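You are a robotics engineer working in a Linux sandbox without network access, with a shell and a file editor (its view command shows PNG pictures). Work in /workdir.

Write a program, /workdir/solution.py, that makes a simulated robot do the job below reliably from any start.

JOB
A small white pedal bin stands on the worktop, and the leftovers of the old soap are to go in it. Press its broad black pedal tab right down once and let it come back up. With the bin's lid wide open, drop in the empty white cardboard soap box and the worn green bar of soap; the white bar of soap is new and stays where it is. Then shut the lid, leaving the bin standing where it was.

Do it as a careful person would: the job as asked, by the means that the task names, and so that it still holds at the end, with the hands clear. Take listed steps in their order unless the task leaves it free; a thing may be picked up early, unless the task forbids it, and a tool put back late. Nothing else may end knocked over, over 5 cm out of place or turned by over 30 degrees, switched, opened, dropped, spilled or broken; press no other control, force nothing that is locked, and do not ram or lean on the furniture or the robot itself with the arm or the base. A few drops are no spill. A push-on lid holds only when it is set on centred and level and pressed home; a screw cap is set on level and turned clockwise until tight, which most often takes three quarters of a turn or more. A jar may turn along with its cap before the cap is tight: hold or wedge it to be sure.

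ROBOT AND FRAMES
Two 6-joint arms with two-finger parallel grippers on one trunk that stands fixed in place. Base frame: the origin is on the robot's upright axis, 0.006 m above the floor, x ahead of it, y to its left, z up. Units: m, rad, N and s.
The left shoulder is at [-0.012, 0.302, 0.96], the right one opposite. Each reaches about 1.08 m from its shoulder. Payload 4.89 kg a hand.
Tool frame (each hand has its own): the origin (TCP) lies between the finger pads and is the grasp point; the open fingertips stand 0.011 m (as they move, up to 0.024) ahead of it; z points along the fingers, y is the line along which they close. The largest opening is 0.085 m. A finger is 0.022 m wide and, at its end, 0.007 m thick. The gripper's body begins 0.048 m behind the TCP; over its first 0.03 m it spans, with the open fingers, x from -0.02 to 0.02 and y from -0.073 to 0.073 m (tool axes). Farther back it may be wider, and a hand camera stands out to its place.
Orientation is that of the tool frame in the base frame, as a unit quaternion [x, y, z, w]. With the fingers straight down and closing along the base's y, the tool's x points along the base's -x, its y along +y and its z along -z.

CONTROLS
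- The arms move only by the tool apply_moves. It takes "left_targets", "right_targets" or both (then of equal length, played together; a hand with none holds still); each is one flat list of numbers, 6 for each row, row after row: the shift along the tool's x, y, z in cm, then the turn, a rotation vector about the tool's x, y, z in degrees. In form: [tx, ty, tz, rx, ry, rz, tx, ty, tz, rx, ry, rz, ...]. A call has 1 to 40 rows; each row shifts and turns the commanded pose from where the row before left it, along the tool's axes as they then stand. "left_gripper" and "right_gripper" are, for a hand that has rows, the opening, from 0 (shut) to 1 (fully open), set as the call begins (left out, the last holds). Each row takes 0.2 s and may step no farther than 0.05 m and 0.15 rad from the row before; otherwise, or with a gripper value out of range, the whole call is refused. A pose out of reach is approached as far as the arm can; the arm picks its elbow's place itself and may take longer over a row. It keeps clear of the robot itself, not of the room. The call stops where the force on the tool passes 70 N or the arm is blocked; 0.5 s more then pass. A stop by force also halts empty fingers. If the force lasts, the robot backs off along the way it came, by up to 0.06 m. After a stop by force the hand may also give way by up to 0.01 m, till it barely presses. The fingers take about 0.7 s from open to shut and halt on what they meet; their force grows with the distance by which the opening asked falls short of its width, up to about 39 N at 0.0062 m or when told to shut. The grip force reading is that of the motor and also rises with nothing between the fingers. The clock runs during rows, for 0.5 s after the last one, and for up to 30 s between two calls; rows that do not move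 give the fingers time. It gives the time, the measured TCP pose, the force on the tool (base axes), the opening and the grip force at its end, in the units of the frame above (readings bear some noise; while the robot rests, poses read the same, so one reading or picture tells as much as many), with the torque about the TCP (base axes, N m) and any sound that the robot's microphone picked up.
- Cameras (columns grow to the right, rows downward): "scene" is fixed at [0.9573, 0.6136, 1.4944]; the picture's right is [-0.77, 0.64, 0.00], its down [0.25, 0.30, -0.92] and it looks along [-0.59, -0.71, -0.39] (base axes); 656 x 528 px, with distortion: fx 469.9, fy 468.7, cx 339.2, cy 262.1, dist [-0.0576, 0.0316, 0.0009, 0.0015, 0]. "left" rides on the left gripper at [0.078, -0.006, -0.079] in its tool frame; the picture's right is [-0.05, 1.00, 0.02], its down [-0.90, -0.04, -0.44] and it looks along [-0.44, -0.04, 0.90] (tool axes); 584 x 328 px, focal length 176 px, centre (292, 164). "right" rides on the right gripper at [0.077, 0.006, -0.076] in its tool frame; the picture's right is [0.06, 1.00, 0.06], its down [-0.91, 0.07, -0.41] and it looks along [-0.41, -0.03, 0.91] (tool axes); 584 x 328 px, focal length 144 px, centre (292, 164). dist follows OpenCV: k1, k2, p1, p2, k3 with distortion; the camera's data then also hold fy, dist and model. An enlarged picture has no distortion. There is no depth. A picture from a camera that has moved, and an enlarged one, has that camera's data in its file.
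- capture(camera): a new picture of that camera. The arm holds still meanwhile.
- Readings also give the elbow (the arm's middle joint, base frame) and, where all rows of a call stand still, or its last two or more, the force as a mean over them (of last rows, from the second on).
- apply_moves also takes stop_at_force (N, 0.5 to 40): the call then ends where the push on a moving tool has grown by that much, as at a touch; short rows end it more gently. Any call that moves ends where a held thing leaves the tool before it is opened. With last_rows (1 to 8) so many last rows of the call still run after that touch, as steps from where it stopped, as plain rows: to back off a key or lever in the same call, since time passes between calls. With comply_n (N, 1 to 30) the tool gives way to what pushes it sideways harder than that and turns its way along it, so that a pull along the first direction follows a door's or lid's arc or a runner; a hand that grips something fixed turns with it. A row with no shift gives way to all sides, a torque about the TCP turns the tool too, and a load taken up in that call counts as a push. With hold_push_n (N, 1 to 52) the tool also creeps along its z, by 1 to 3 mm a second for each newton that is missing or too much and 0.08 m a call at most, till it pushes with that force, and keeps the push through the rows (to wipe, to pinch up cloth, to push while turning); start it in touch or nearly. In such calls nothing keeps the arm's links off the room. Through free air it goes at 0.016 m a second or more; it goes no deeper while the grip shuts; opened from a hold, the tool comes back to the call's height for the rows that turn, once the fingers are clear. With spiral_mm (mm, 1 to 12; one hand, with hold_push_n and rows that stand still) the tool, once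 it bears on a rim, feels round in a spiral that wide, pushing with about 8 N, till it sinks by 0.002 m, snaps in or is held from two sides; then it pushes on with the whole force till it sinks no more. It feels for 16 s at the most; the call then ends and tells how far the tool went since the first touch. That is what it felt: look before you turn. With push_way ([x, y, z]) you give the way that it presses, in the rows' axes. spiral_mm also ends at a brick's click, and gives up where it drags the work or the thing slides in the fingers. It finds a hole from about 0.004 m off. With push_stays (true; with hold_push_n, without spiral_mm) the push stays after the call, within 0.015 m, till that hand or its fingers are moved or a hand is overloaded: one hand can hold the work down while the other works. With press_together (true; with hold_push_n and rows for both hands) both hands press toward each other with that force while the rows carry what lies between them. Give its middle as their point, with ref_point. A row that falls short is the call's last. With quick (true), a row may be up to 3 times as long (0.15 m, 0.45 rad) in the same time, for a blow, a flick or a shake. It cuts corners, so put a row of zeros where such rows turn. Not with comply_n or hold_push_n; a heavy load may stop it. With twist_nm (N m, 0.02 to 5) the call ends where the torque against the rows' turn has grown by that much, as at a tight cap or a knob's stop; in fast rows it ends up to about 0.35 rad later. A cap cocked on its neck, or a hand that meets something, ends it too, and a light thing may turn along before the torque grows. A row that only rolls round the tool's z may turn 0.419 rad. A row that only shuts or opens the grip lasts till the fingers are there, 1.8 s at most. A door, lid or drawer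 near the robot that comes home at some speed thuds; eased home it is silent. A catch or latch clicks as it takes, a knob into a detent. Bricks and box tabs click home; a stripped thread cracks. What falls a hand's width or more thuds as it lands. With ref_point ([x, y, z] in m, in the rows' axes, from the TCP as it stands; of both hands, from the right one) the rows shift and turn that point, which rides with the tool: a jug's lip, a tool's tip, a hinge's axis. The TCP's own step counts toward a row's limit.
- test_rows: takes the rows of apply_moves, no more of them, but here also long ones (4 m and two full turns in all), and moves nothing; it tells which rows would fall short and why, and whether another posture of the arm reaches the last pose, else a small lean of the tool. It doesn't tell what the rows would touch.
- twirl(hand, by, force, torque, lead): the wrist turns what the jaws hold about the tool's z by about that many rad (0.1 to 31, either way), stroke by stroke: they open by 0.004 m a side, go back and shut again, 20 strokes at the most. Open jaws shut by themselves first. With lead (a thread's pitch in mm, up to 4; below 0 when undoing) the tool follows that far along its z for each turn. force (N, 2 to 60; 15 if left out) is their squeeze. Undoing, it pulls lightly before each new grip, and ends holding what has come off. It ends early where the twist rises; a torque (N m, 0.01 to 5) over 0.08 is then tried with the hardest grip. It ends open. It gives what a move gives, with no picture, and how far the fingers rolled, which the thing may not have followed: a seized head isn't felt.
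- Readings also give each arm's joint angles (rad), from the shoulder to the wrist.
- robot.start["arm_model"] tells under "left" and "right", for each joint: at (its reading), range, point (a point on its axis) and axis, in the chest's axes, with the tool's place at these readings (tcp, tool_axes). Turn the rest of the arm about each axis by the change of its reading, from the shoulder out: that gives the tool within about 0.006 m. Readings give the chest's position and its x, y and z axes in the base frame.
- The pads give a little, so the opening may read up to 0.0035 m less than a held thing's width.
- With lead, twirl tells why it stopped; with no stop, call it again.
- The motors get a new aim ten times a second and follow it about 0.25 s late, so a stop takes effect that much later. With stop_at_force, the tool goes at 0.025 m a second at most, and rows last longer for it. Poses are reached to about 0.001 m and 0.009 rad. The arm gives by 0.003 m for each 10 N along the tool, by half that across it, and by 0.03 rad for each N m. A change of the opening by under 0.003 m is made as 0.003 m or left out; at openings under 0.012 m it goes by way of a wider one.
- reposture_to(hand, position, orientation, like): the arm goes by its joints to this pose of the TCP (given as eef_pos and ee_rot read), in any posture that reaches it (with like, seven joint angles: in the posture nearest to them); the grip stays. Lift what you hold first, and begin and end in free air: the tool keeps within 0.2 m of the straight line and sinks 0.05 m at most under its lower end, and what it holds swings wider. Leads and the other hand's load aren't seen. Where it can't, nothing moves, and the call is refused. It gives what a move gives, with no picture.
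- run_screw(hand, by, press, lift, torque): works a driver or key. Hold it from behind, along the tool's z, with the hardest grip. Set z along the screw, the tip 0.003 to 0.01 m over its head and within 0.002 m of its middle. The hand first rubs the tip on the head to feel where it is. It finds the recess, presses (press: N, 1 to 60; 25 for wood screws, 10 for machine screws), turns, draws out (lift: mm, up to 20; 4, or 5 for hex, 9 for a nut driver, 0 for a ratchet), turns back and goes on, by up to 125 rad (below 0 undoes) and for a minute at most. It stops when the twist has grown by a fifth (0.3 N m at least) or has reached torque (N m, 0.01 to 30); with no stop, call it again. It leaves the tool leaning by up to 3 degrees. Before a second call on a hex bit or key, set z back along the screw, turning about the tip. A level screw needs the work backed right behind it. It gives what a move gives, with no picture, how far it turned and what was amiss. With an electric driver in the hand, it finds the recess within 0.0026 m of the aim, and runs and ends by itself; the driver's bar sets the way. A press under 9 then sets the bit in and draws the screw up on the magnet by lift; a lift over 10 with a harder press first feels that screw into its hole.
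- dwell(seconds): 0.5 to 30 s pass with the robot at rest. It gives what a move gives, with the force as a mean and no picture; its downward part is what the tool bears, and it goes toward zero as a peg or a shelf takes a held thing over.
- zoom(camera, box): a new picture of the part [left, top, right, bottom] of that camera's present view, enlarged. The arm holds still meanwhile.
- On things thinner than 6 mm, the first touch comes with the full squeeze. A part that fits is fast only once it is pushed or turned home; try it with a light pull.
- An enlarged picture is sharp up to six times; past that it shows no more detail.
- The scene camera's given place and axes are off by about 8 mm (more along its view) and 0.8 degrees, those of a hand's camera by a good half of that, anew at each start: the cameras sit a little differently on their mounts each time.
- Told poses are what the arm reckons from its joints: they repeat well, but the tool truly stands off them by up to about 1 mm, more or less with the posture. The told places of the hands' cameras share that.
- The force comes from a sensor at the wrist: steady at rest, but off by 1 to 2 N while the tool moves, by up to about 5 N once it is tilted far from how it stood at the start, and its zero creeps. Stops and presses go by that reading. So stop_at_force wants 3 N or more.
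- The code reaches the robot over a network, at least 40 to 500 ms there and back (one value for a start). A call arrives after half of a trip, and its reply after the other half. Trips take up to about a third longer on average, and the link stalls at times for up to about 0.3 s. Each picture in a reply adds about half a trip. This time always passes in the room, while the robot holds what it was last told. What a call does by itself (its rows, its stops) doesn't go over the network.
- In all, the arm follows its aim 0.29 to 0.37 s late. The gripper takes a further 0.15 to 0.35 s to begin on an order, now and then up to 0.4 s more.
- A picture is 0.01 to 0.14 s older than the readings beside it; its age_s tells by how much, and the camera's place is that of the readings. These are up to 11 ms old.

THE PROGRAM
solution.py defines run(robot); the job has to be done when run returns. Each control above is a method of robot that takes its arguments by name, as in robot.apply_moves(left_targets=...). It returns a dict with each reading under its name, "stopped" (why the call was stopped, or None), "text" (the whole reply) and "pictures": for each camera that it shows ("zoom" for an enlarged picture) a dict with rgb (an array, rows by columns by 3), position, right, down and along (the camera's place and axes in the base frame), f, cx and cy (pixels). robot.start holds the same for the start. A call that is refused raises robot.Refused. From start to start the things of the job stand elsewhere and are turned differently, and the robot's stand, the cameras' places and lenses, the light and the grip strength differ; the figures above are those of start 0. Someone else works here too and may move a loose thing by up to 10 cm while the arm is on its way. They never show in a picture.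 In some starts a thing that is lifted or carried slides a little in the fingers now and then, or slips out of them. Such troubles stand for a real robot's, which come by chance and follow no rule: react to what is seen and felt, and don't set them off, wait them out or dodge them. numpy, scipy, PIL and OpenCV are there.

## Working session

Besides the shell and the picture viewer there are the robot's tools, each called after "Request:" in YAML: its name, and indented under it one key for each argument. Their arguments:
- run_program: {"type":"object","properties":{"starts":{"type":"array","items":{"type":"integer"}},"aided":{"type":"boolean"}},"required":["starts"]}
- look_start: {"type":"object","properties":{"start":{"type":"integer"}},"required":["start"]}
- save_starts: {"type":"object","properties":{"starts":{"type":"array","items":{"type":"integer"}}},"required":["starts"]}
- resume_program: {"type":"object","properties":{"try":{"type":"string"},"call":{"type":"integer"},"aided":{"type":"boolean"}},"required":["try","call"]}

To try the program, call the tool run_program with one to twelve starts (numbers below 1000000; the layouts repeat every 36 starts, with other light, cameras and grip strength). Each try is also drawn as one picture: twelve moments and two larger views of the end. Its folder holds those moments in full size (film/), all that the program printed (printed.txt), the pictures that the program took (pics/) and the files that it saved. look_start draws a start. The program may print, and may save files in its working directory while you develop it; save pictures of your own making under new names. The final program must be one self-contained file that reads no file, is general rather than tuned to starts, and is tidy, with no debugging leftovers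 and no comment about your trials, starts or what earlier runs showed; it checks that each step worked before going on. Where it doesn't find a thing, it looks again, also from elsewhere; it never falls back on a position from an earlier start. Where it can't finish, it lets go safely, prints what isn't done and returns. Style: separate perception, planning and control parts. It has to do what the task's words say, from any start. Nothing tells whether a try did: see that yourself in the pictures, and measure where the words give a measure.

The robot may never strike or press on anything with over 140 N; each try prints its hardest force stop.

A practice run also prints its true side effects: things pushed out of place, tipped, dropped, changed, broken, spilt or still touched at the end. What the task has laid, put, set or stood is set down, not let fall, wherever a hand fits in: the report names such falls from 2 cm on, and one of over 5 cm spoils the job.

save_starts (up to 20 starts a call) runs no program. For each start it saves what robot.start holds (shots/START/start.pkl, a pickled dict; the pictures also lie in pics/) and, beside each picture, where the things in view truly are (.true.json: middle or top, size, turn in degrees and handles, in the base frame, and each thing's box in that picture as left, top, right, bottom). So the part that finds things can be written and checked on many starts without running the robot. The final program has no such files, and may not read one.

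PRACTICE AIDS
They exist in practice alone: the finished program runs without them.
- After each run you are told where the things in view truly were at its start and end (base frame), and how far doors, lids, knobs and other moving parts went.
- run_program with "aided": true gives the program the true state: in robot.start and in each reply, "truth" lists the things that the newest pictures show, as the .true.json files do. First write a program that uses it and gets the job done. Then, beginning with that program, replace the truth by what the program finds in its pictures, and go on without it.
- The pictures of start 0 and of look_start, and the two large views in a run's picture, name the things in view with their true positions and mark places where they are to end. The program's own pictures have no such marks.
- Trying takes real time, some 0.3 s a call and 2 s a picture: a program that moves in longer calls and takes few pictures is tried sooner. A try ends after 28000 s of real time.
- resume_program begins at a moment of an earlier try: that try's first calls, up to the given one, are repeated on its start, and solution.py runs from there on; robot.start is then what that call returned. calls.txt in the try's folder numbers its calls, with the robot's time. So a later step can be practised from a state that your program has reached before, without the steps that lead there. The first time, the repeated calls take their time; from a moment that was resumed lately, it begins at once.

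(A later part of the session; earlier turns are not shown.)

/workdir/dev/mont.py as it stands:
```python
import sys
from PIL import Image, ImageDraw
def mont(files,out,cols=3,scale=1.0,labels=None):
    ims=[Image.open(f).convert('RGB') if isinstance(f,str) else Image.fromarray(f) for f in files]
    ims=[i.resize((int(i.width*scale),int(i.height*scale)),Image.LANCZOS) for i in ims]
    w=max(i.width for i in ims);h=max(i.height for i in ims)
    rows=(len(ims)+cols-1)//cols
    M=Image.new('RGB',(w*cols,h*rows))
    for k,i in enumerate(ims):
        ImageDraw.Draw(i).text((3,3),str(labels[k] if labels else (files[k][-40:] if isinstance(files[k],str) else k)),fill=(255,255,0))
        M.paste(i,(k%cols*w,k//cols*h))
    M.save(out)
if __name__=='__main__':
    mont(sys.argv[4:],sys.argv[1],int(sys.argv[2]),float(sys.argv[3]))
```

View /workdir/dev/m1.png

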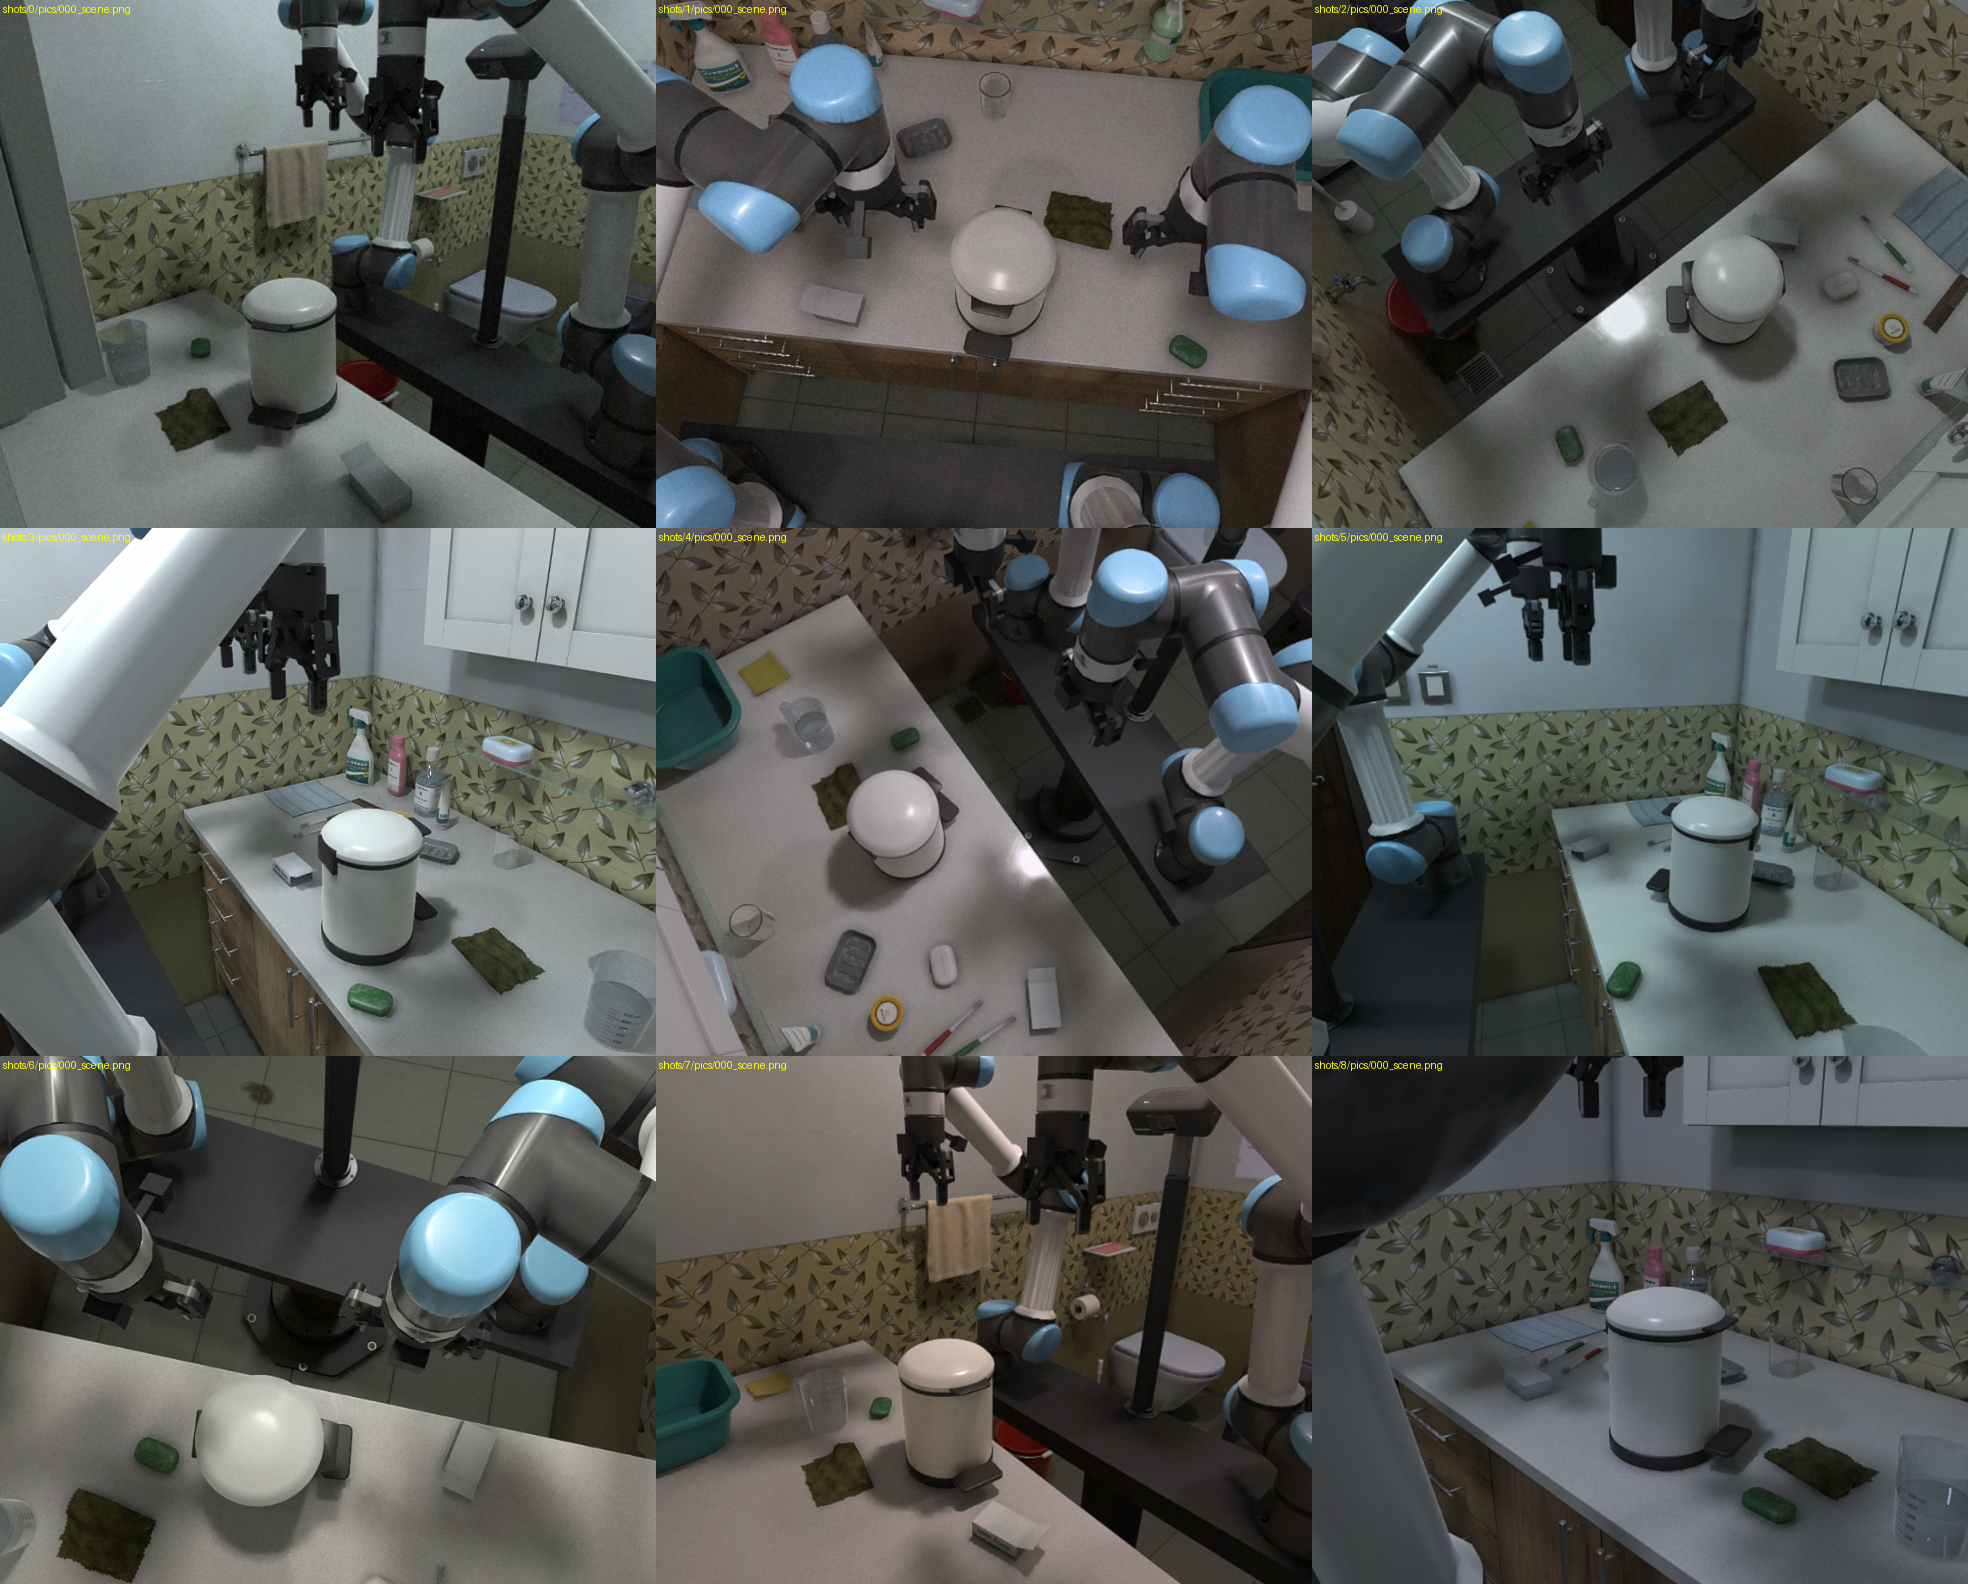

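View /workdir/dev/m2.png

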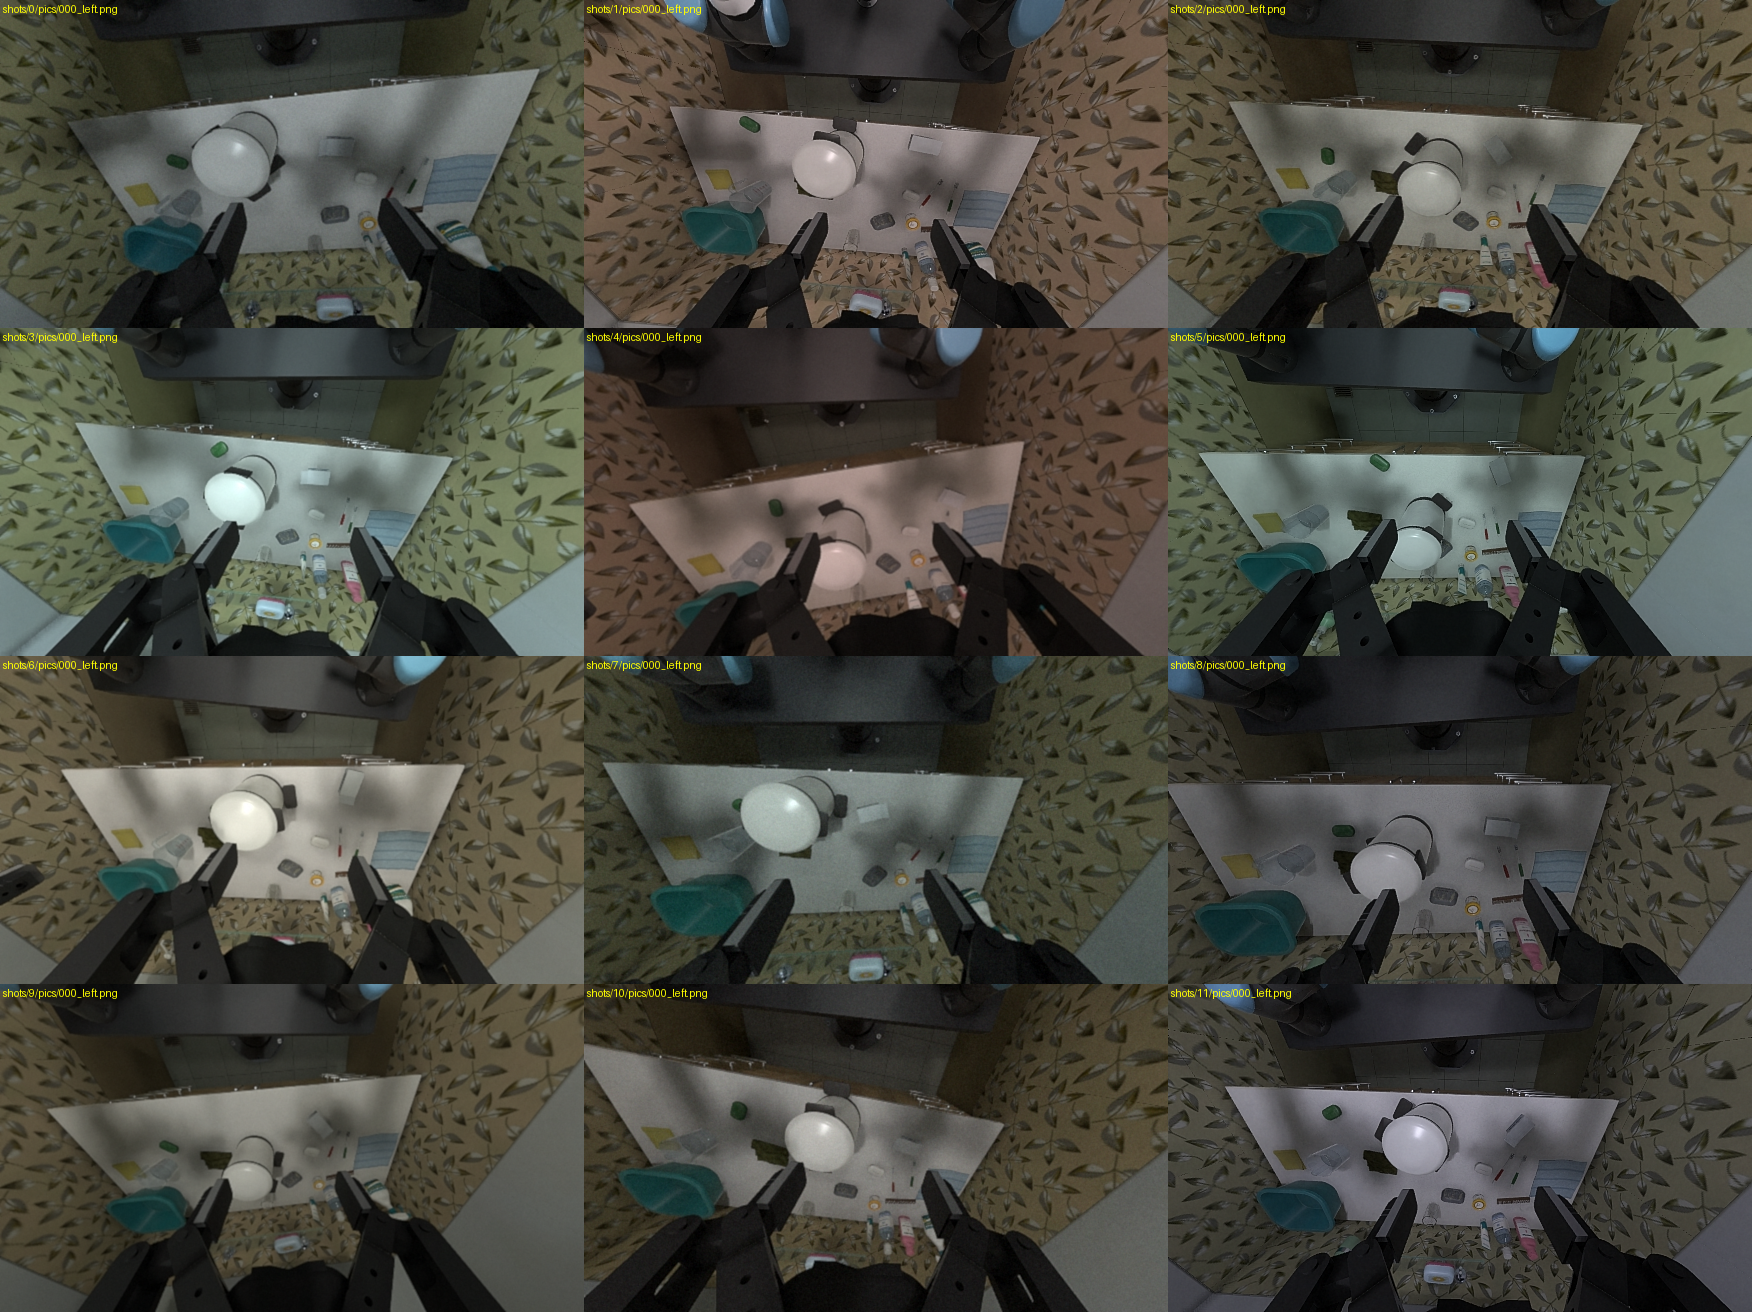

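```bash
cd /workdir; cat > dev/lib0.py <<'E'
import numpy as np, pickle, cv2
from scipy.spatial.transform import Rotation as Rot
def down(yaw):
    # fingers down; tool x (camera side) points along the heading yaw
    x=np.array([np.cos(yaw),np.sin(yaw),0]);z=np.array([0,0,-1.])
    return np.column_stack([x,np.cross(z,x),z])
class B:
    def __init__(s,robot):
        s.r=robot;s.last=robot.start;s.log=[]
        s.truth={t['name']:t for t in robot.start.get('truth',[])}
    def upd(s,r):
        if 'left_eef_pos' in r: s.last=r
        for t in r.get('truth',[]) or []: s.truth[t['name']]=t
        return r
    def pose(s,h):
        return np.array(s.last[h+'_eef_pos']),Rot.from_quat(s.last[h+'_ee_rot']).as_matrix()
    def rows(s,h,way,step=0.04,turn=0.12):
        p0,R0=s.pose(h);out=[]
        for p,R in way:
            p=np.array(p);rv=Rot.from_matrix(R0.T@R).as_rotvec()
            n=int(max(1,np.ceil(np.linalg.norm(p-p0)/step),np.ceil(np.linalg.norm(rv)/turn)))
            for k in range(n):
                Rk=R0@Rot.from_rotvec(rv*k/n).as_matrix()
                out.append(np.r_[Rk.T@(p-p0)/n*100,np.degrees(rv/n)])
            p0,R0=p,R
        return np.array(out)
    def move(s,h,way,step=0.04,turn=0.12,grip=None,**kw):
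        rows=s.rows(h,way,step,turn)
        for i in range(0,len(rows),40):
            a={h+'_targets':[float(v) for v in rows[i:i+40].ravel()]}
            if grip is not None:a[h+'_gripper']=grip
            r=s.upd(s.r.apply_moves(**a,**kw))
            print('move',h,'t',r['time_s'],r[h+'_eef_pos'],'err',np.round(np.array(r[h+'_eef_pos'])-way[-1][0],4),'F',r[h+'_contact_force'],'w',r[h+'_width'],r[h+'_finger_force'],'stop',r['stopped'],'q',r[h+'_joint angles'],list(r['pictures']), r.get('sound'))
            if r['stopped']:break
        return r
    def keep(s,r,tag):
        for c,p in r['pictures'].items():
            s.log.append(dict(p,tag=tag,cam=c,truth=dict(s.truth)))
        pickle.dump(s.log,open('log.pkl','wb'))
    def cap(s,c,tag=''):
        r=s.upd(s.r.capture(camera=c));s.keep(r,tag);return r['pictures'][c]
    def zoom(s,c,box,tag=''):
        r=s.upd(s.r.zoom(camera=c,box=[int(v) for v in box]));s.keep(r,tag);return r
    def zoom_at(s,c,pic,P,rad,tag=''):
        d=np.array(P)-pic['position'];z=d@pic['along']
        u=pic['cx']+pic['f']*d@pic['right']/z;v=pic['cy']+pic['f']*d@pic['down']/z;r=pic['f']*rad/z
        H,W=pic['rgb'].shape[:2]
        return s.zoom(c,[max(0,u-r),max(0,v-r),min(W,u+r),min(H,v+r)],tag)
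E
cat dev/lib0.py > solution.py; cat >> solution.py <<'E'
def run(robot):
    b=B(robot);T=b.truth
    c=np.array(T['pedal bin']['centre']);bx=np.array(T['empty soap box']['centre']);so=np.array(T['bar of soap']['centre'])
    sc=robot.start['pictures']['scene']
    r=b.zoom_at('scene',sc,c,0.17);print(r['text']);print({k:v for k,v in r['pictures']['zoom'].items() if k!='rgb'},r['pictures']['zoom']['rgb'].shape,list(r))
    b.zoom_at('scene',sc,bx,0.1)
    r=b.zoom('left',[0,0,584,328]);print(r['pictures']['zoom']['rgb'].shape)
    r=b.zoom('left',[100,60,500,240]);print(r['pictures']['zoom']['rgb'].shape)
    r=b.move('left',[(bx+[0,0.03,0.2],down(np.pi))]);print(r['text'],list(r))
    p=b.cap('left');b.zoom_at('left',p,bx,0.11);b.zoom_at('left',p,c,0.2)
    r=b.move('right',[(so+[0,0,0.2],down(np.pi))])
    p=b.cap('right');b.zoom_at('right',p,so,0.08)
    r=robot.test_rows(right_targets=[0,0,-10,0,0,0, 0,0,0,0,0,170,0,0,0,0,0,170, -100,0,0,0,0,0]);print(r)
E
```

```text
(no output)
```

Request:
run_program:
  starts: [0]
  aided: true

```text
start 0: the program ran to its end; ended at 9 s after 12 calls; force stops 0; side effects: none; picture: runs/002_start0/film.png
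truly, at the start (base frame, m): pedal middle [0.592, -0.039, 0.873], turned to -0.0 degrees (shut 0.0, open 6.0); pedal bin lid middle [0.495, -0.107, 1.077], turned to -0.0 degrees (shut 0.0, open 94.0); empty soap box middle [0.535, 0.19, 0.858], turned -95.0 degrees; pedal bin middle [0.494, -0.108, 0.947], turned 125.0 degrees; bar of soap middle [0.575, -0.415, 0.845], turned 65.0 degrees
truly, at the end (base frame, m): pedal middle [0.592, -0.039, 0.873], turned to -0.0 degrees (shut 0.0, open 6.0); pedal bin lid middle [0.495, -0.107, 1.077], turned to -0.0 degrees (shut 0.0, open 94.0); empty soap box middle [0.535, 0.19, 0.858], turned -95.0 degrees; pedal bin middle [0.494, -0.108, 0.947], turned 125.0 degrees; bar of soap middle [0.575, -0.415, 0.845], turned 65.0 degrees; measuring jug middle [0.746, -0.43, 0.897], turned -109.0 degrees; bar of soap middle [0.679, 0.316, 0.848], turned -107.0 degrees; wiping rag middle [0.701, -0.178, 0.84], its own corners [[0.771, -0.106, 0.836], [0.759, -0.252, 0.837], [0.728, -0.256, 0.835], [0.755, -0.113, 0.843]], 54% lying open; glass cloth middle [0.733, -0.633, 0.837], its own corners [[0.794, -0.68, 0.835], [0.795, -0.674, 0.837], [0.793, -0.674, 0.839], [0.79, -0.679, 0.84]], 27% lying open; toothbrush middle [0.73, 0.438, 0.843], turned 165.0 degrees; soap dish middle [0.858, 0.206, 0.846], turned -80.0 degrees; toothbrush middle [0.695, 0.52, 0.843], turned 169.0 degrees; lid middle [0.887, 0.345, 0.882], turned -166.0 degrees; body butter jar middle [0.887, 0.345, 0.859], turned -166.0 degrees; washing up bowl middle [0.968, -0.554, 0.894], turned -113.0 degrees
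truly, parts that move: pedal turns from 0 (shut) to 6 (open) degrees: -0 at the start, -0 to -0 on the way, -0 at the end; pedal bin lid turns from 0 (shut) to 94 (open) degrees: -0 at the start, -0 to -0 on the way, -0 at the end; top right wash counter drawer slides from 0 (shut) to 605 (open) mm: 0 at the start, 0 to 0 on the way, 0 at the end
.107, 1.077], 'handles': [[0.581, -0.046, 1.065]], 'moves': 'turns', 'axis': [0.58, -0.82, 0.0], 'pivot': [0.416, -0.163, 1.063], 'now': -0.0, 'shut_open': [0.0, 94.0]}, {'name': 'empty soap box', 'centre': [0.535, 0.19, 0.858], 'size': [0.121, 0.062, 0.047], 'yaw': -95.0, 'tilt': 0, 'foot_top_z': [0.834, 0.881]}, {'name': 'pedal bin', 'centre': [0.494, -0.108, 0.947], 'size': [0.19, 0.19, 0.225], 'yaw': 125.0, 'tilt': 0, 'foot_top_z': [0.834, 1.059]}, {'name': 'bar of soap', 'centre': [0.575, -0.415, 0.845], 'size': [0.079, 0.051, 0.022], 'yaw': 65.0, 'tilt': 0, 'foot_top_z': [0.834, 0.856]}, {'name': 'measuring jug', 'centre': [0.746, -0.43, 0.897], 'size': [0.148, 0.105, 0.125], 'yaw': -109.0, 'tilt': 0, 'foot_top_z': [0.834, 0.959], 'handles': [[0.724, -0.494, 0.903]]}, {'name': 'bar of soap', 'centre': [0.679, 0.316, 0.848], 'size': [0.087, 0.057, 0.028], 'yaw': -107.0, 'tilt': 0, 'foot_top_z': [0.834, 0.862]}, {'name': 'wiping rag', 'centre': [0.701, -0.178, 0.84], 'corners': [[0.636, -0.251, 0.842], [0.759, -0.252, 0.837], [0.771, -0.106, 0.836], [0.655, -0.098, 0.836]], 'top_z': 0.856, 'own_corners': [[0.771, -0.106, 0.836], [0.759, -0.252, 0.837], [0.728, -0.256, 0.835], [0.755, -0.113, 0.843]], 'lies_open': 0.54}, {'name': 'glass cloth', 'centre': [0.733, -0.633, 0.837], 'corners': [[0.669, -0.586, 0.837], [0.685, -0.695, 0.837], [0.794, -0.68, 0.835], [0.777, -0.571, 0.835]], 'top_z': 0.852, 'own_corners': [[0.794, -0.68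, 0.835], [0.795, -0.674, 0.837], [0.793, -0.674, 0.839], [0.79, -0.679, 0.84]], 'lies_open': 0.27}, {'name': 'toothbrush', 'centre': [0.73, 0.438, 0.843], 'size': [0.19, 0.015, 0.017], 'yaw': 165.0, 'tilt': 0, 'foot_top_z': [0.834, 0.851], 'handles': [[0.767, 0.428, 0.839]]}, {'name': 'soap dish', 'centre': [0.858, 0.206, 0.846], 'size': [0.125, 0.09, 0.024], 'yaw': -80.0, 'tilt': 0, 'foot_top_z': [0.834, 0.858]}, {'name': 'toothbrush', 'centre': [0.695, 0.52, 0.843], 'size': [0.19, 0.015, 0.017], 'yaw': 169.0, 'tilt': 0, 'foot_top_z': [0.834, 0.851], 'handles': [[0.733, 0.513, 0.839]]}, {'name': 'lid', 'centre': [0.887, 0.345, 0.882], 'size': [0.072, 0.072, 0.01], 'yaw': -166.0, 'tilt': 0, 'foot_top_z': [0.878, 0.887]}, {'name': 'body butter jar', 'centre': [0.887, 0.345, 0.859], 'size': [0.064, 0.064, 0.049], 'yaw': -166.0, 'tilt': 0, 'foot_top_z': [0.834, 0.883]}, {'name': 'washing up bowl', 'centre': [0.968, -0.554, 0.894], 'size': [0.32, 0.28, 0.12], 'yaw': -113.0, 'tilt': 0, 'foot_top_z': [0.834, 0.954]}], 'pictures': {}}
```

```bash
cd /workdir; ls -R runs/002_start0; cut -c1-900 runs/002_start0/printed.txt; cat runs/002_start0/calls.txt | cut -c1-200
```

```text
runs/002_start0:
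calls.txt
film
film.png
log.pkl
pics
printed.txt
solution.py

runs/002_start0/film:
00_0s.png
01_0s.png
02_0s.png
03_8s.png
04_8s.png
05_8s.png
06_8s.png
07_8s.png
08_8s.png
09_9s.png
10_9s.png
11_9s.png

runs/002_start0/pics:
000_left.json
000_left.png
000_right.json
000_right.png
000_scene.json
000_scene.png
001_zoom.json
001_zoom.png
002_zoom.json
002_zoom.png
003_zoom.json
003_zoom.png
004_zoom.json
004_zoom.png
006_left.json
006_left.png
007_zoom.json
007_zoom.png
008_zoom.json
008_zoom.png
011_right.json
011_right.png
012_zoom.json
012_zoom.png
3.26 times; it has an f, cx and cy of its own
{'position': array([0.9573, 0.6136, 1.4944]), 'right': array([-0.7705,  0.6374,  0.    ]), 'down': array([ 0.2471,  0.2987, -0.9218]), 'along': array([-0.5875, -0.7103, -0.3877]), 'f': 1529.7, 'cx': 490.3, 'cy': -6.3, 'age_s': 0.093} (527, 656, 3) ['stopped', 'text', '3.26 times; it has an f, cx and cy of its own', 'truth', 'pictures']
(328, 584, 3)
(328, 584, 3)
move left t 4.0 [0.5347, 0.2197, 1.0572] err [-0.0003 -0.0003 -0.0008] F [0.4, 0.4, 0.0] w 0.0853 0.0 stop None q [0.136, 0.035, 0.0, 1.754, 1.787, 1.569, 0.136] [] None
time_s: 4.0
left_eef_pos: [0.5347, 0.2197, 1.0572]
left_ee_rot: [0.0, 1.0, -0.001, -0.001]
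left_contact_force: [0.4, 0.4, 0.0]
left_moment: [-0.07, 0.05, 0.01]
left_width: 0.0853
left_finger_force: 0.0
left_joint angles: [0.136, 0.035, 0.0, 1.754, 1.787, 1.569, 0.136]
left_elbow: [0.0741, 0.4109, 1.3852]
right_eef_pos: [0.3179, -0.2226, 1.4002]
right_ee_rot: [0.0, 1.0, 0.0, 0.001]
right_contact_force: [0.1, -0.2, -0.1]
right_moment: [0.03, 0.01, 0.0]
right_width: 0.0853
right_finger_force: 0.1
right_joint angles: [0.229, -0.218, 0.0, 1.038, 0.824, 1.573, 0.229]
right_elbow: [-0.0311, -0.4338, 1.375]
left joints allow a turn about the tool's z of: [3.142, -2.793]
chest position: [0.0, -0.0, 0.9599]
chest axes: [[1.0, 0.0, 0.0], [0.0, 1.0, 0.0], [0.0, 0.0, 1.0]] ['stopped', 'text', 'time_s', 'left_eef_pos', 'left_ee_rot', 'left_contact_force', 'left_moment', 'left_width', 'left_finger_force', 'left_joint angles', 'left_elbow', 'right_eef_pos', 'right_ee_rot', 'right_contact_force', 'right_moment', 'right_width', 'right_finger_force', 'right_joint angles', 'right_elbow', "left joints allow a turn about the tool's z of", 'chest position', 'chest axes', 'truth', 'pictures']
move right t 8.2 [0.5746, -0.415, 1.0449] err [-0.0004  0.     -0.0001] F [-0.1, 0.0, -0.1] w 0.0853 0.0 stop None q [-0.253, 0.04, 0.0, 1.78, 1.82, 1.571, -0.255] [] None
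{'stopped': None, 'text': 'right hand would fall short: row 3, 4 (row 3: joint 6 at its end (1 is at the shoulder); short by 0.001 m and 2.601 rad; no clear posture reaches the last pose from here)', 'right hand would fall short': 'row 3, 4 (row 3: joint 6 at its end (1 is at the shoulder); short by 0.001 m and 2.601 rad; no clear posture reaches the last pose from here)', 'truth': [{'name': 'pedal', 'centre': [0.592, -0.039, 0.873], 'handles': [[0.594, -0.037, 0.878]], 'moves': 'turns', 'axis': [-0.58, 0.82, 0.0], 'pivot': [0.441, -0.146, 0.87], 'now': -0.0, 'shut_open': [0.0, 6.0]}, {'name': 'pedal bin lid', 'centre': [0.495, -0.107, 1.077], 'handles': [[0.581, -0.046, 1.065]], 'moves': 'turns', 'axis': [0.58, -0.82, 0.0], 'pivot': [0.416, -0.163, 1.063], 'now': -0.0, 'shut_open': [0.0, 94.0]}, {'name': 'empty soap box', 'centre': [0.535, 0.19, 0.858], 'size': [0.121, 0.062, 0.047], 'y
1 0.1 s zoom
2 0.4 s zoom
3 0.8 s zoom
4 1.1 s zoom
5 4.0 s apply_moves
6 4.2 s capture
7 4.5 s zoom
8 4.8 s zoom
9 8.2 s apply_moves
10 8.4 s capture
11 8.7 s zoom
12 9.1 s test_rows
```

View /workdir/runs/002_start0/film.png

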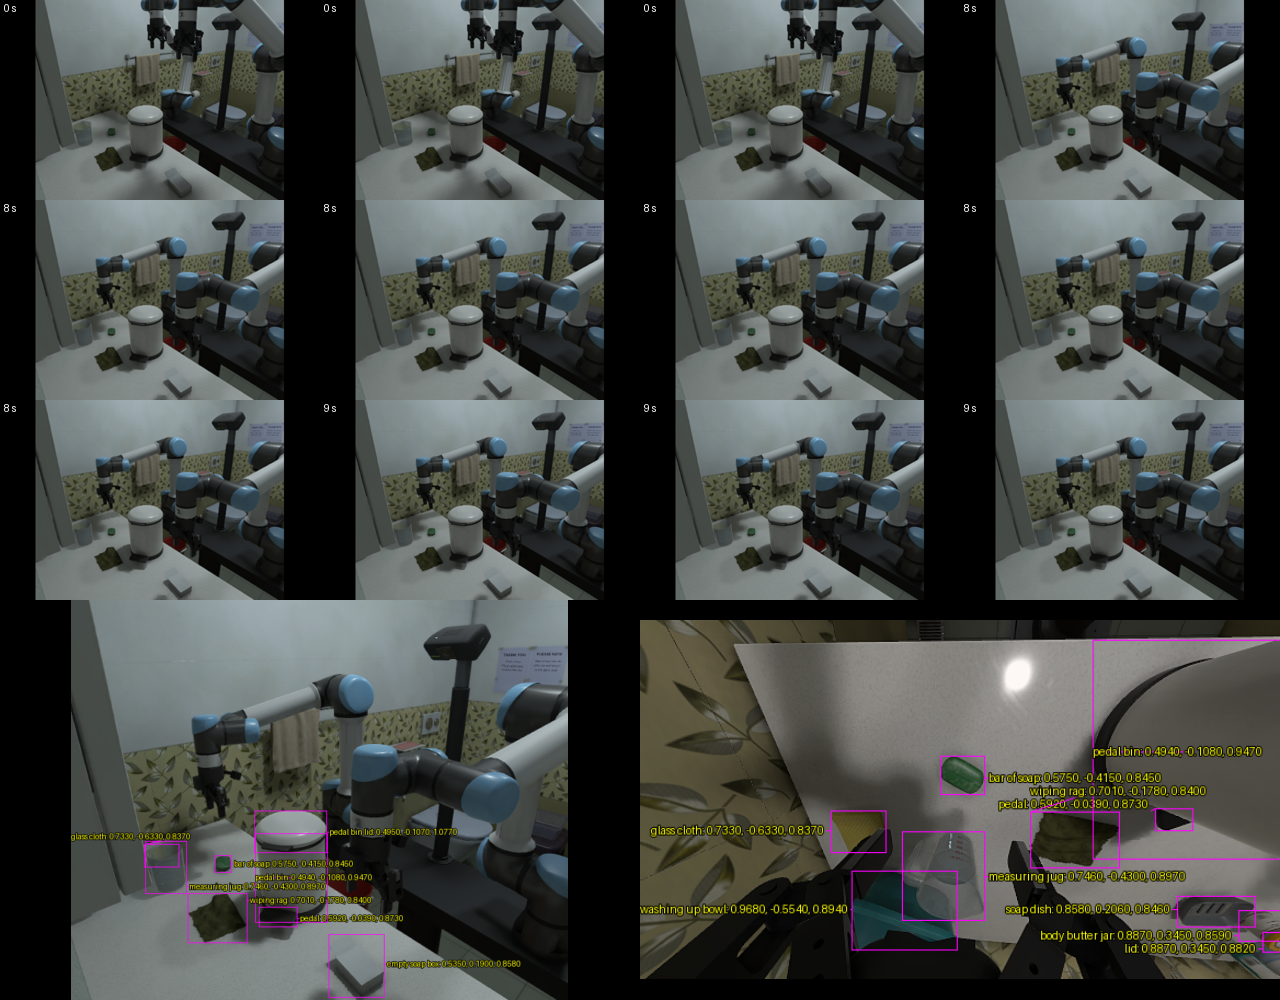

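```bash
cd /workdir; python3 dev/mont.py dev/m1.png 3 1 runs/002_start0/pics/0{01,02,03,04,07,08,12}_zoom.png runs/002_start0/pics/006_left.png runs/002_start0/pics/011_right.png; cat runs/002_start0/pics/00[3478]*.json
```

```text
{"position": [0.3036, 0.0631, 1.4547], "right": [0.0533, 0.9984, -0.0212], "down": [0.8971, -0.0385, 0.4403], "along": [0.4387, -0.0425, -0.8976], "f": 175.8, "cx": 292.0, "cy": 164.0, "age_s": 0.048}{"position": [0.3036, 0.0631, 1.4547], "right": [0.0533, 0.9984, -0.0212], "down": [0.8971, -0.0385, 0.4402], "along": [0.4387, -0.0425, -0.8976], "f": 256.6, "cx": 280.3, "cy": 184.4, "age_s": 0.048}{"position": [0.4564, 0.2148, 1.1367], "right": [0.0531, 0.9984, -0.0216], "down": [0.897, -0.0382, 0.4402], "along": [0.4387, -0.0428, -0.8976], "f": 423.9, "cx": 314.9, "cy": 241.2, "age_s": 0.039}{"position": [0.4564, 0.2147, 1.1367], "right": [0.0531, 0.9984, -0.0215], "down": [0.897, -0.0382, 0.4404], "along": [0.4389, -0.0428, -0.8975], "f": 188.4, "cx": 313.0, "cy": 175.8, "age_s": 0.049}
```

View /workdir/dev/m1.png

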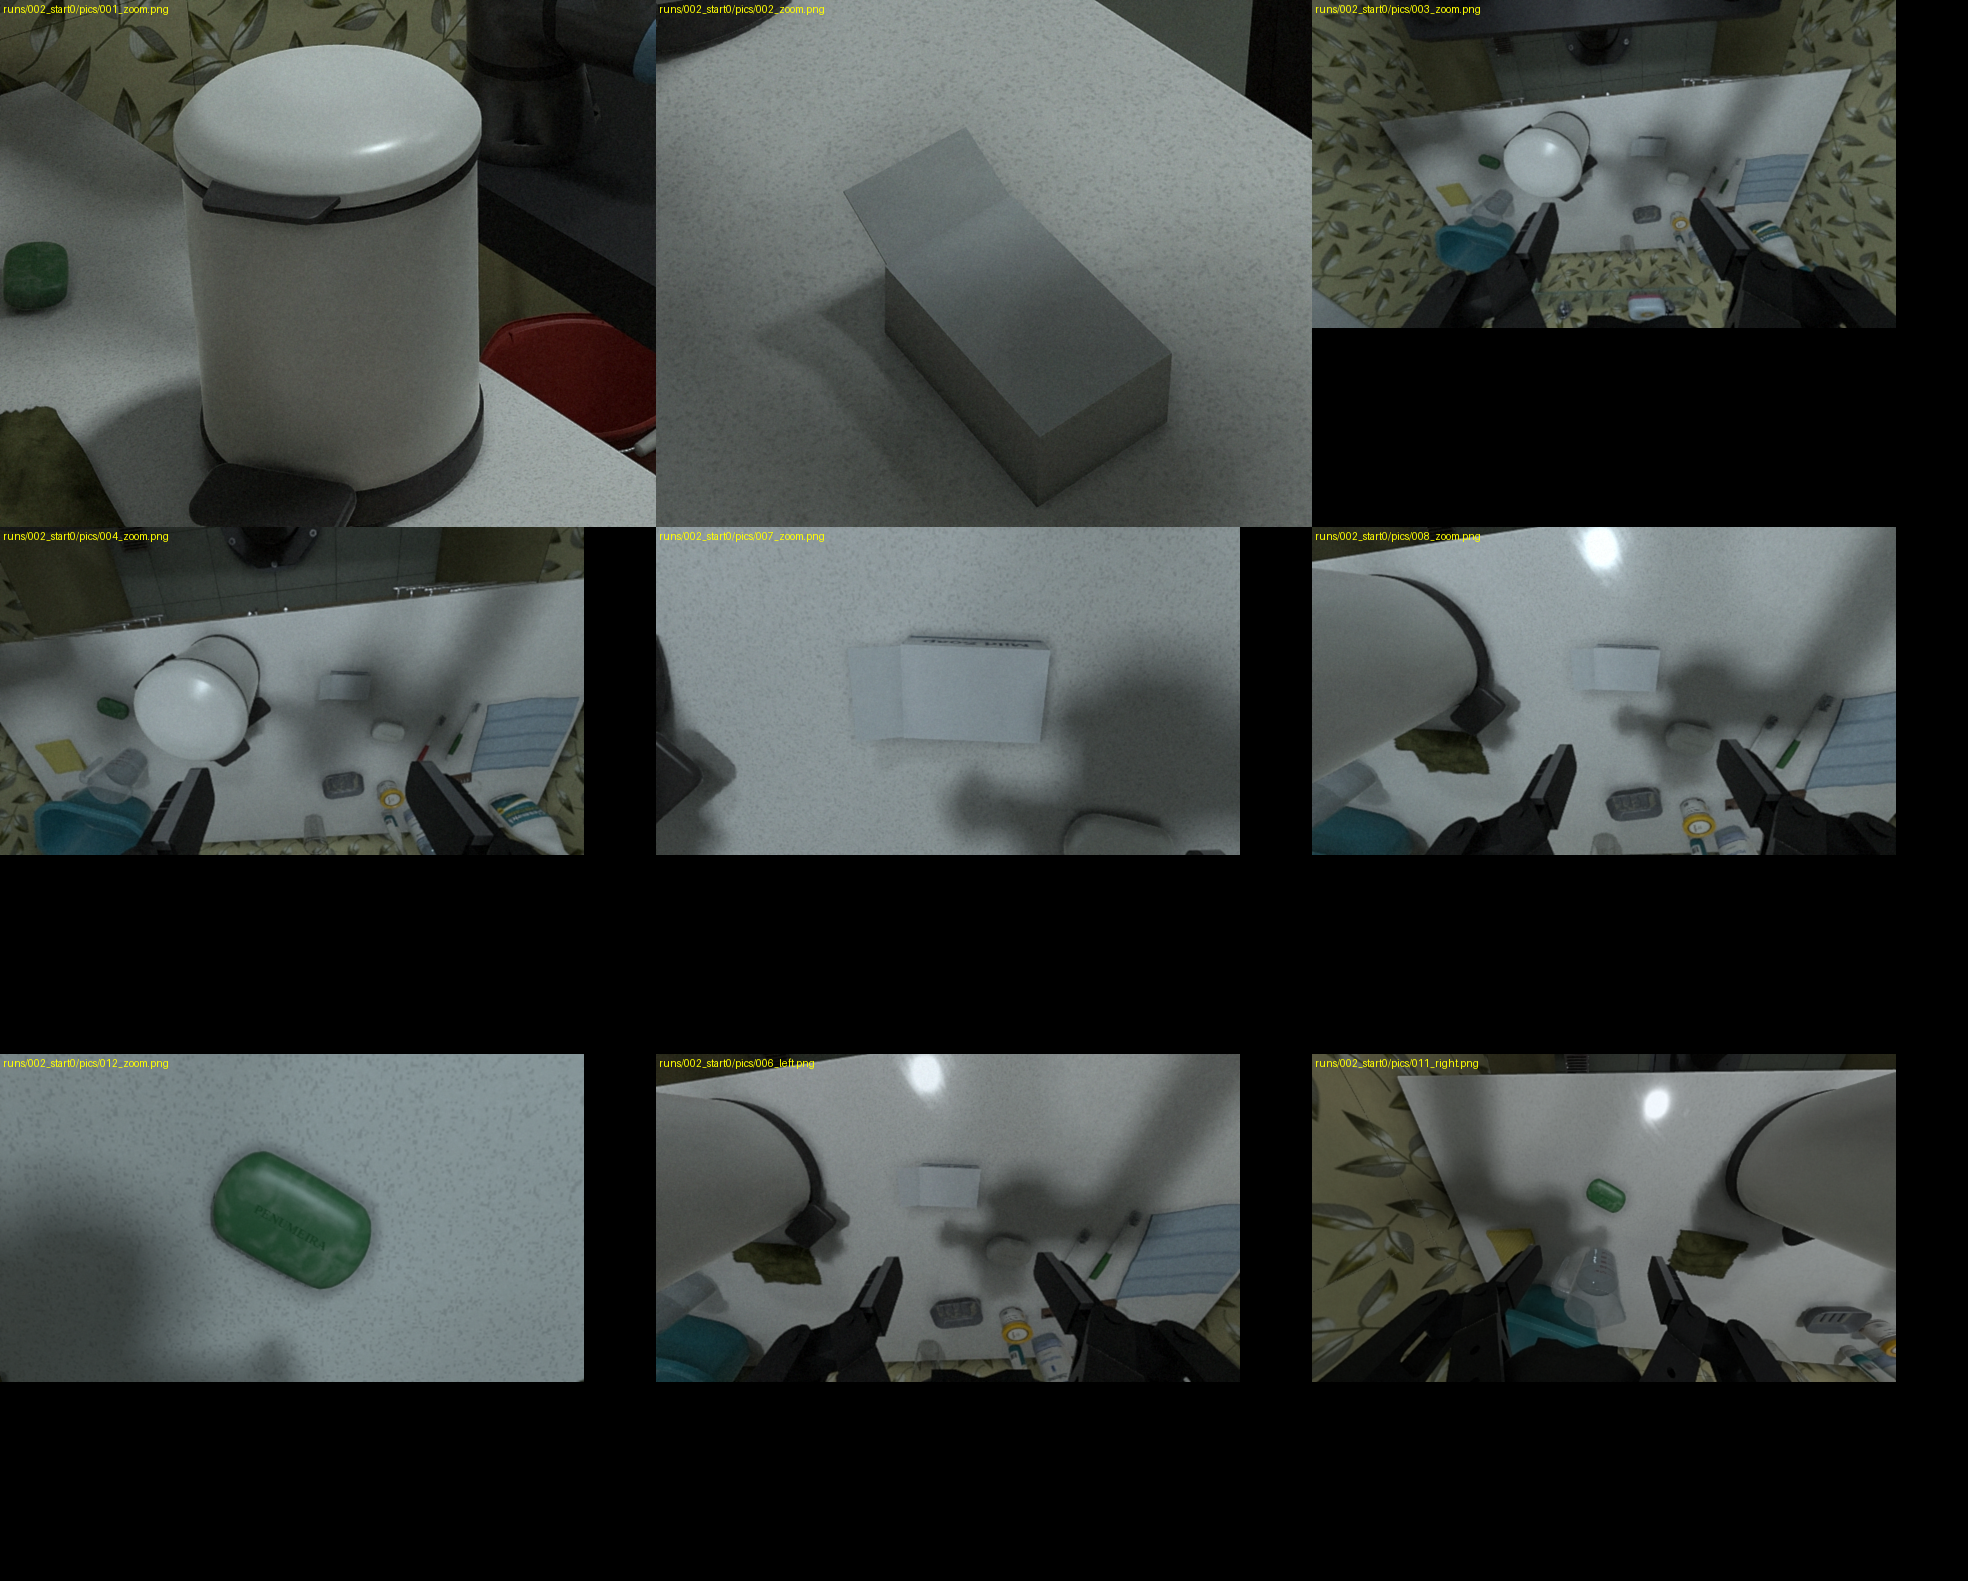

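```bash
cd /workdir; cat dev/lib0.py > solution.py; cat >> solution.py <<'E'
def run(robot):
    b=B(robot);T=b.truth
    c=np.array(T['pedal bin']['centre']);h=np.array(T['pedal']['handles'][0])
    a=np.radians(T['pedal bin']['yaw']-90);u=np.array([np.cos(a),np.sin(a),0]);v=np.cross([0,0,1],u)
    sc=robot.start['pictures']['scene']
    R=Rot.from_rotvec(v*np.radians(22)).as_matrix()@down(a)
    tip=h+u*0.005
    P=tip-R[:,2]*0.024
    def st(): print('   pedal',T['pedal']['now'],'lid',T['pedal bin lid']['now'],'bin',T['pedal bin']['centre'],T['pedal bin']['tilt'],b.last['text'][b.last['text'].find('chest axes')+60:])
    b.move('left',[(P-R[:,2]*0.1+[0,0,0.3],R),(P-R[:,2]*0.1,R)],grip=0)
    p=b.cap('left');b.zoom_at('left',p,h,0.08)
    b.move('left',[(P+[0,0,0.012],R)],step=0.02)
    b.zoom_at('scene',sc,c+[0,0,0.08],0.3)
    for k in range(20):
        r=b.move('left',[(P+[0,0,0.010-0.002*k],R)]);b.upd(robot.dwell(seconds=0.5));st()
        if k%4==3:b.zoom_at('scene',sc,c+[0,0,0.08],0.3);st()
        if abs(r['left_contact_force'][2])>35:break
    b.zoom_at('scene',sc,c+[0,0,0.08],0.3);st();b.cap('left')
    b.move('left',[(P+[0,0,0.012],R)],step=0.004);st()
    b.move('left',[(P-R[:,2]*0.1,R)]);st()
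    b.upd(robot.dwell(seconds=5))
    b.zoom_at('scene',sc,c+[0,0,0.08],0.3);st();b.cap('right')
E
```

```text
(no output)
```

Request:
run_program:
  starts: [7]
  aided: true

```text
start 7: the program ran to its end; ended at 70 s after 57 calls; force stops 0; side effects: none; picture: runs/003_start7/film.png
truly, at the start (base frame, m): pedal middle [0.464, -0.04, 0.873], turned to -0.0 degrees (shut 0.0, open 6.0); pedal bin lid middle [0.443, -0.157, 1.077], turned to -0.0 degrees (shut 0.0, open 94.0); empty soap box middle [0.498, 0.086, 0.857], turned 102.0 degrees; pedal bin middle [0.443, -0.158, 0.946], turned 170.0 degrees; bar of soap middle [0.462, -0.418, 0.845], turned 49.0 degrees
truly, at the end (base frame, m): pedal middle [0.465, -0.04, 0.873], turned to -0.0 degrees (shut 0.0, open 6.0); pedal bin lid middle [0.441, -0.156, 1.077], turned to -0.0 degrees (shut 0.0, open 94.0); empty soap box middle [0.498, 0.086, 0.857], turned 102.0 degrees; pedal bin middle [0.44, -0.158, 0.946], turned 168.0 degrees; bar of soap middle [0.462, -0.418, 0.845], turned 49.0 degrees; bar of soap middle [0.681, 0.222, 0.848], turned -113.0 degrees; wiping rag middle [0.649, -0.272, 0.839], its own corners [[0.726, -0.207, 0.835], [0.699, -0.351, 0.837], [0.668, -0.351, 0.835], [0.71, -0.212, 0.843]], 54% lying open; soap dish middle [0.833, 0.087, 0.846], turned -43.0 degrees; toothbrush middle [0.703, 0.309, 0.842], turned 146.0 degrees; lid middle [0.841, 0.217, 0.882], turned -145.0 degrees; body butter jar middle [0.841, 0.217, 0.859], turned -145.0 degrees
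truly, parts that move: pedal turns from 0 (shut) to 6 (open) degrees: -0 at the start, -0 to 6.5 on the way, -0 at the end; pedal bin lid turns from 0 (shut) to 94 (open) degrees: -0 at the start, -0 to 68.2 on the way, -0 at the end; left wash counter cupboard door turns from 0 (shut) to 94 (open) degrees: 0 at the start, 0 to 0 on the way, 0 at the end
] w 0.0 30.8 stop None q [0.454, 0.342, 0.0, 1.96, 2.417, 1.203, -1.272] [] None
   pedal 5.0 lid 53.0 bin [0.443, -0.158, 0.946] 0 001, 1.0]]
move left t 41.5 [0.4667, -0.024, 0.8837] err [ 0.0003 -0.0008 -0.0006] F [2.2, 0.7, 8.0] w 0.0 30.9 stop None q [0.452, 0.347, 0.0, 1.958, 2.416, 1.199, -1.274] [] None
   pedal 5.8 lid 60.7 bin [0.443, -0.158, 0.946] 0 0]]
move left t 44.0 [0.4659, -0.0234, 0.8827] err [-0.0005 -0.0002  0.0004] F [3.4, -0.7, 7.6] w 0.0 31.2 stop None q [0.45, 0.347, 0.0, 1.963, 2.423, 1.197, -1.274] [] None
   pedal 6.1 lid 63.8 bin [0.443, -0.158, 0.946] 0 0]]
move left t 46.3 [0.4658, -0.0238, 0.8808] err [-0.0006 -0.0006  0.0005] F [0.9, -1.2, 8.0] w 0.0 30.7 stop None q [0.45, 0.351, 0.0, 1.962, 2.421, 1.197, -1.274] [] None
   pedal 6.5 lid 68.2 bin [0.443, -0.158, 0.946] 0 0.0, 1.0]]
   pedal 6.5 lid 68.2 bin [0.443, -0.158, 0.946] 0 0.0, 1.0]]
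move left t 49.0 [0.4656, -0.0238, 0.8807] err [-0.0008 -0.0006  0.0024] F [-2.5, -3.1, 13.5] w 0.0 30.7 stop None q [0.452, 0.351, 0.0, 1.965, 2.429, 1.201, -1.272] [] None
   pedal 6.5 lid 68.2 bin [0.443, -0.158, 0.946] 0 3, -0.0001, 1.0]]
move left t 51.4 [0.4663, -0.0239, 0.8805] err [-0.0001 -0.0007  0.0042] F [-7.7, -2.6, 25.7] w 0.0 31.0 stop None q [0.454, 0.354, 0.0, 1.955, 2.412, 1.206, -1.274] [] None
   pedal 6.5 lid 68.2 bin [0.442, -0.158, 0.947] 0 0.0, 1.0]]
move left t 53.8 [0.4674, -0.0228, 0.879] err [0.001  0.0004 0.0047] F [-5.3, -1.6, 34.9] w 0.0 31.1 stop None q [0.449, 0.356, 0.0, 1.963, 2.428, 1.197, -1.281] [] None
   pedal 6.5 lid 68.2 bin [0.442, -0.153, 0.95] 2 0.0, 1.0]]
move left t 56.3 [0.4681, -0.0205, 0.8713] err [ 0.0017  0.0027 -0.001 ] F [2.0, 2.5, 30.7] w 0.0 30.8 stop None q [0.45, 0.367, 0.0, 1.974, 2.456, 1.211, -1.272] [] None
   pedal 6.5 lid 68.2 bin [0.445, -0.132, 0.964] 12 04, 0.0001, 1.0]]
   pedal 6.5 lid 68.2 bin [0.445, -0.132, 0.964] 12 04, 0.0001, 1.0]]
   pedal 6.5 lid 68.2 bin [0.445, -0.132, 0.964] 12 04, 0.0001, 1.0]]
move left t 61.8 [0.4646, -0.0239, 0.8985] err [-0.0018 -0.0007 -0.0138] F [-0.1, -0.1, -0.5] w 0.0 31.0 stop None q [0.454, 0.321, 0.0, 1.943, 2.365, 1.201, -1.265] [] None
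   pedal 1.6 lid 46.9 bin [0.44, -0.158, 0.946] 0 0]]
move left t 63.3 [0.4727, 0.0129, 0.9931] err [-0.0002 -0.0008  0.0001] F [0.4, -0.6, -0.4] w 0.0 32.7 stop None q [0.386, 0.154, 0.0, 1.868, 2.1, 1.201, -1.347] [] None
   pedal -0.0 lid -0.0 bin [0.44, -0.158, 0.946] 0 0]]
heard: thud
   pedal -0.0 lid -0.0 bin [0.44, -0.158, 0.946] 0 0]]
```

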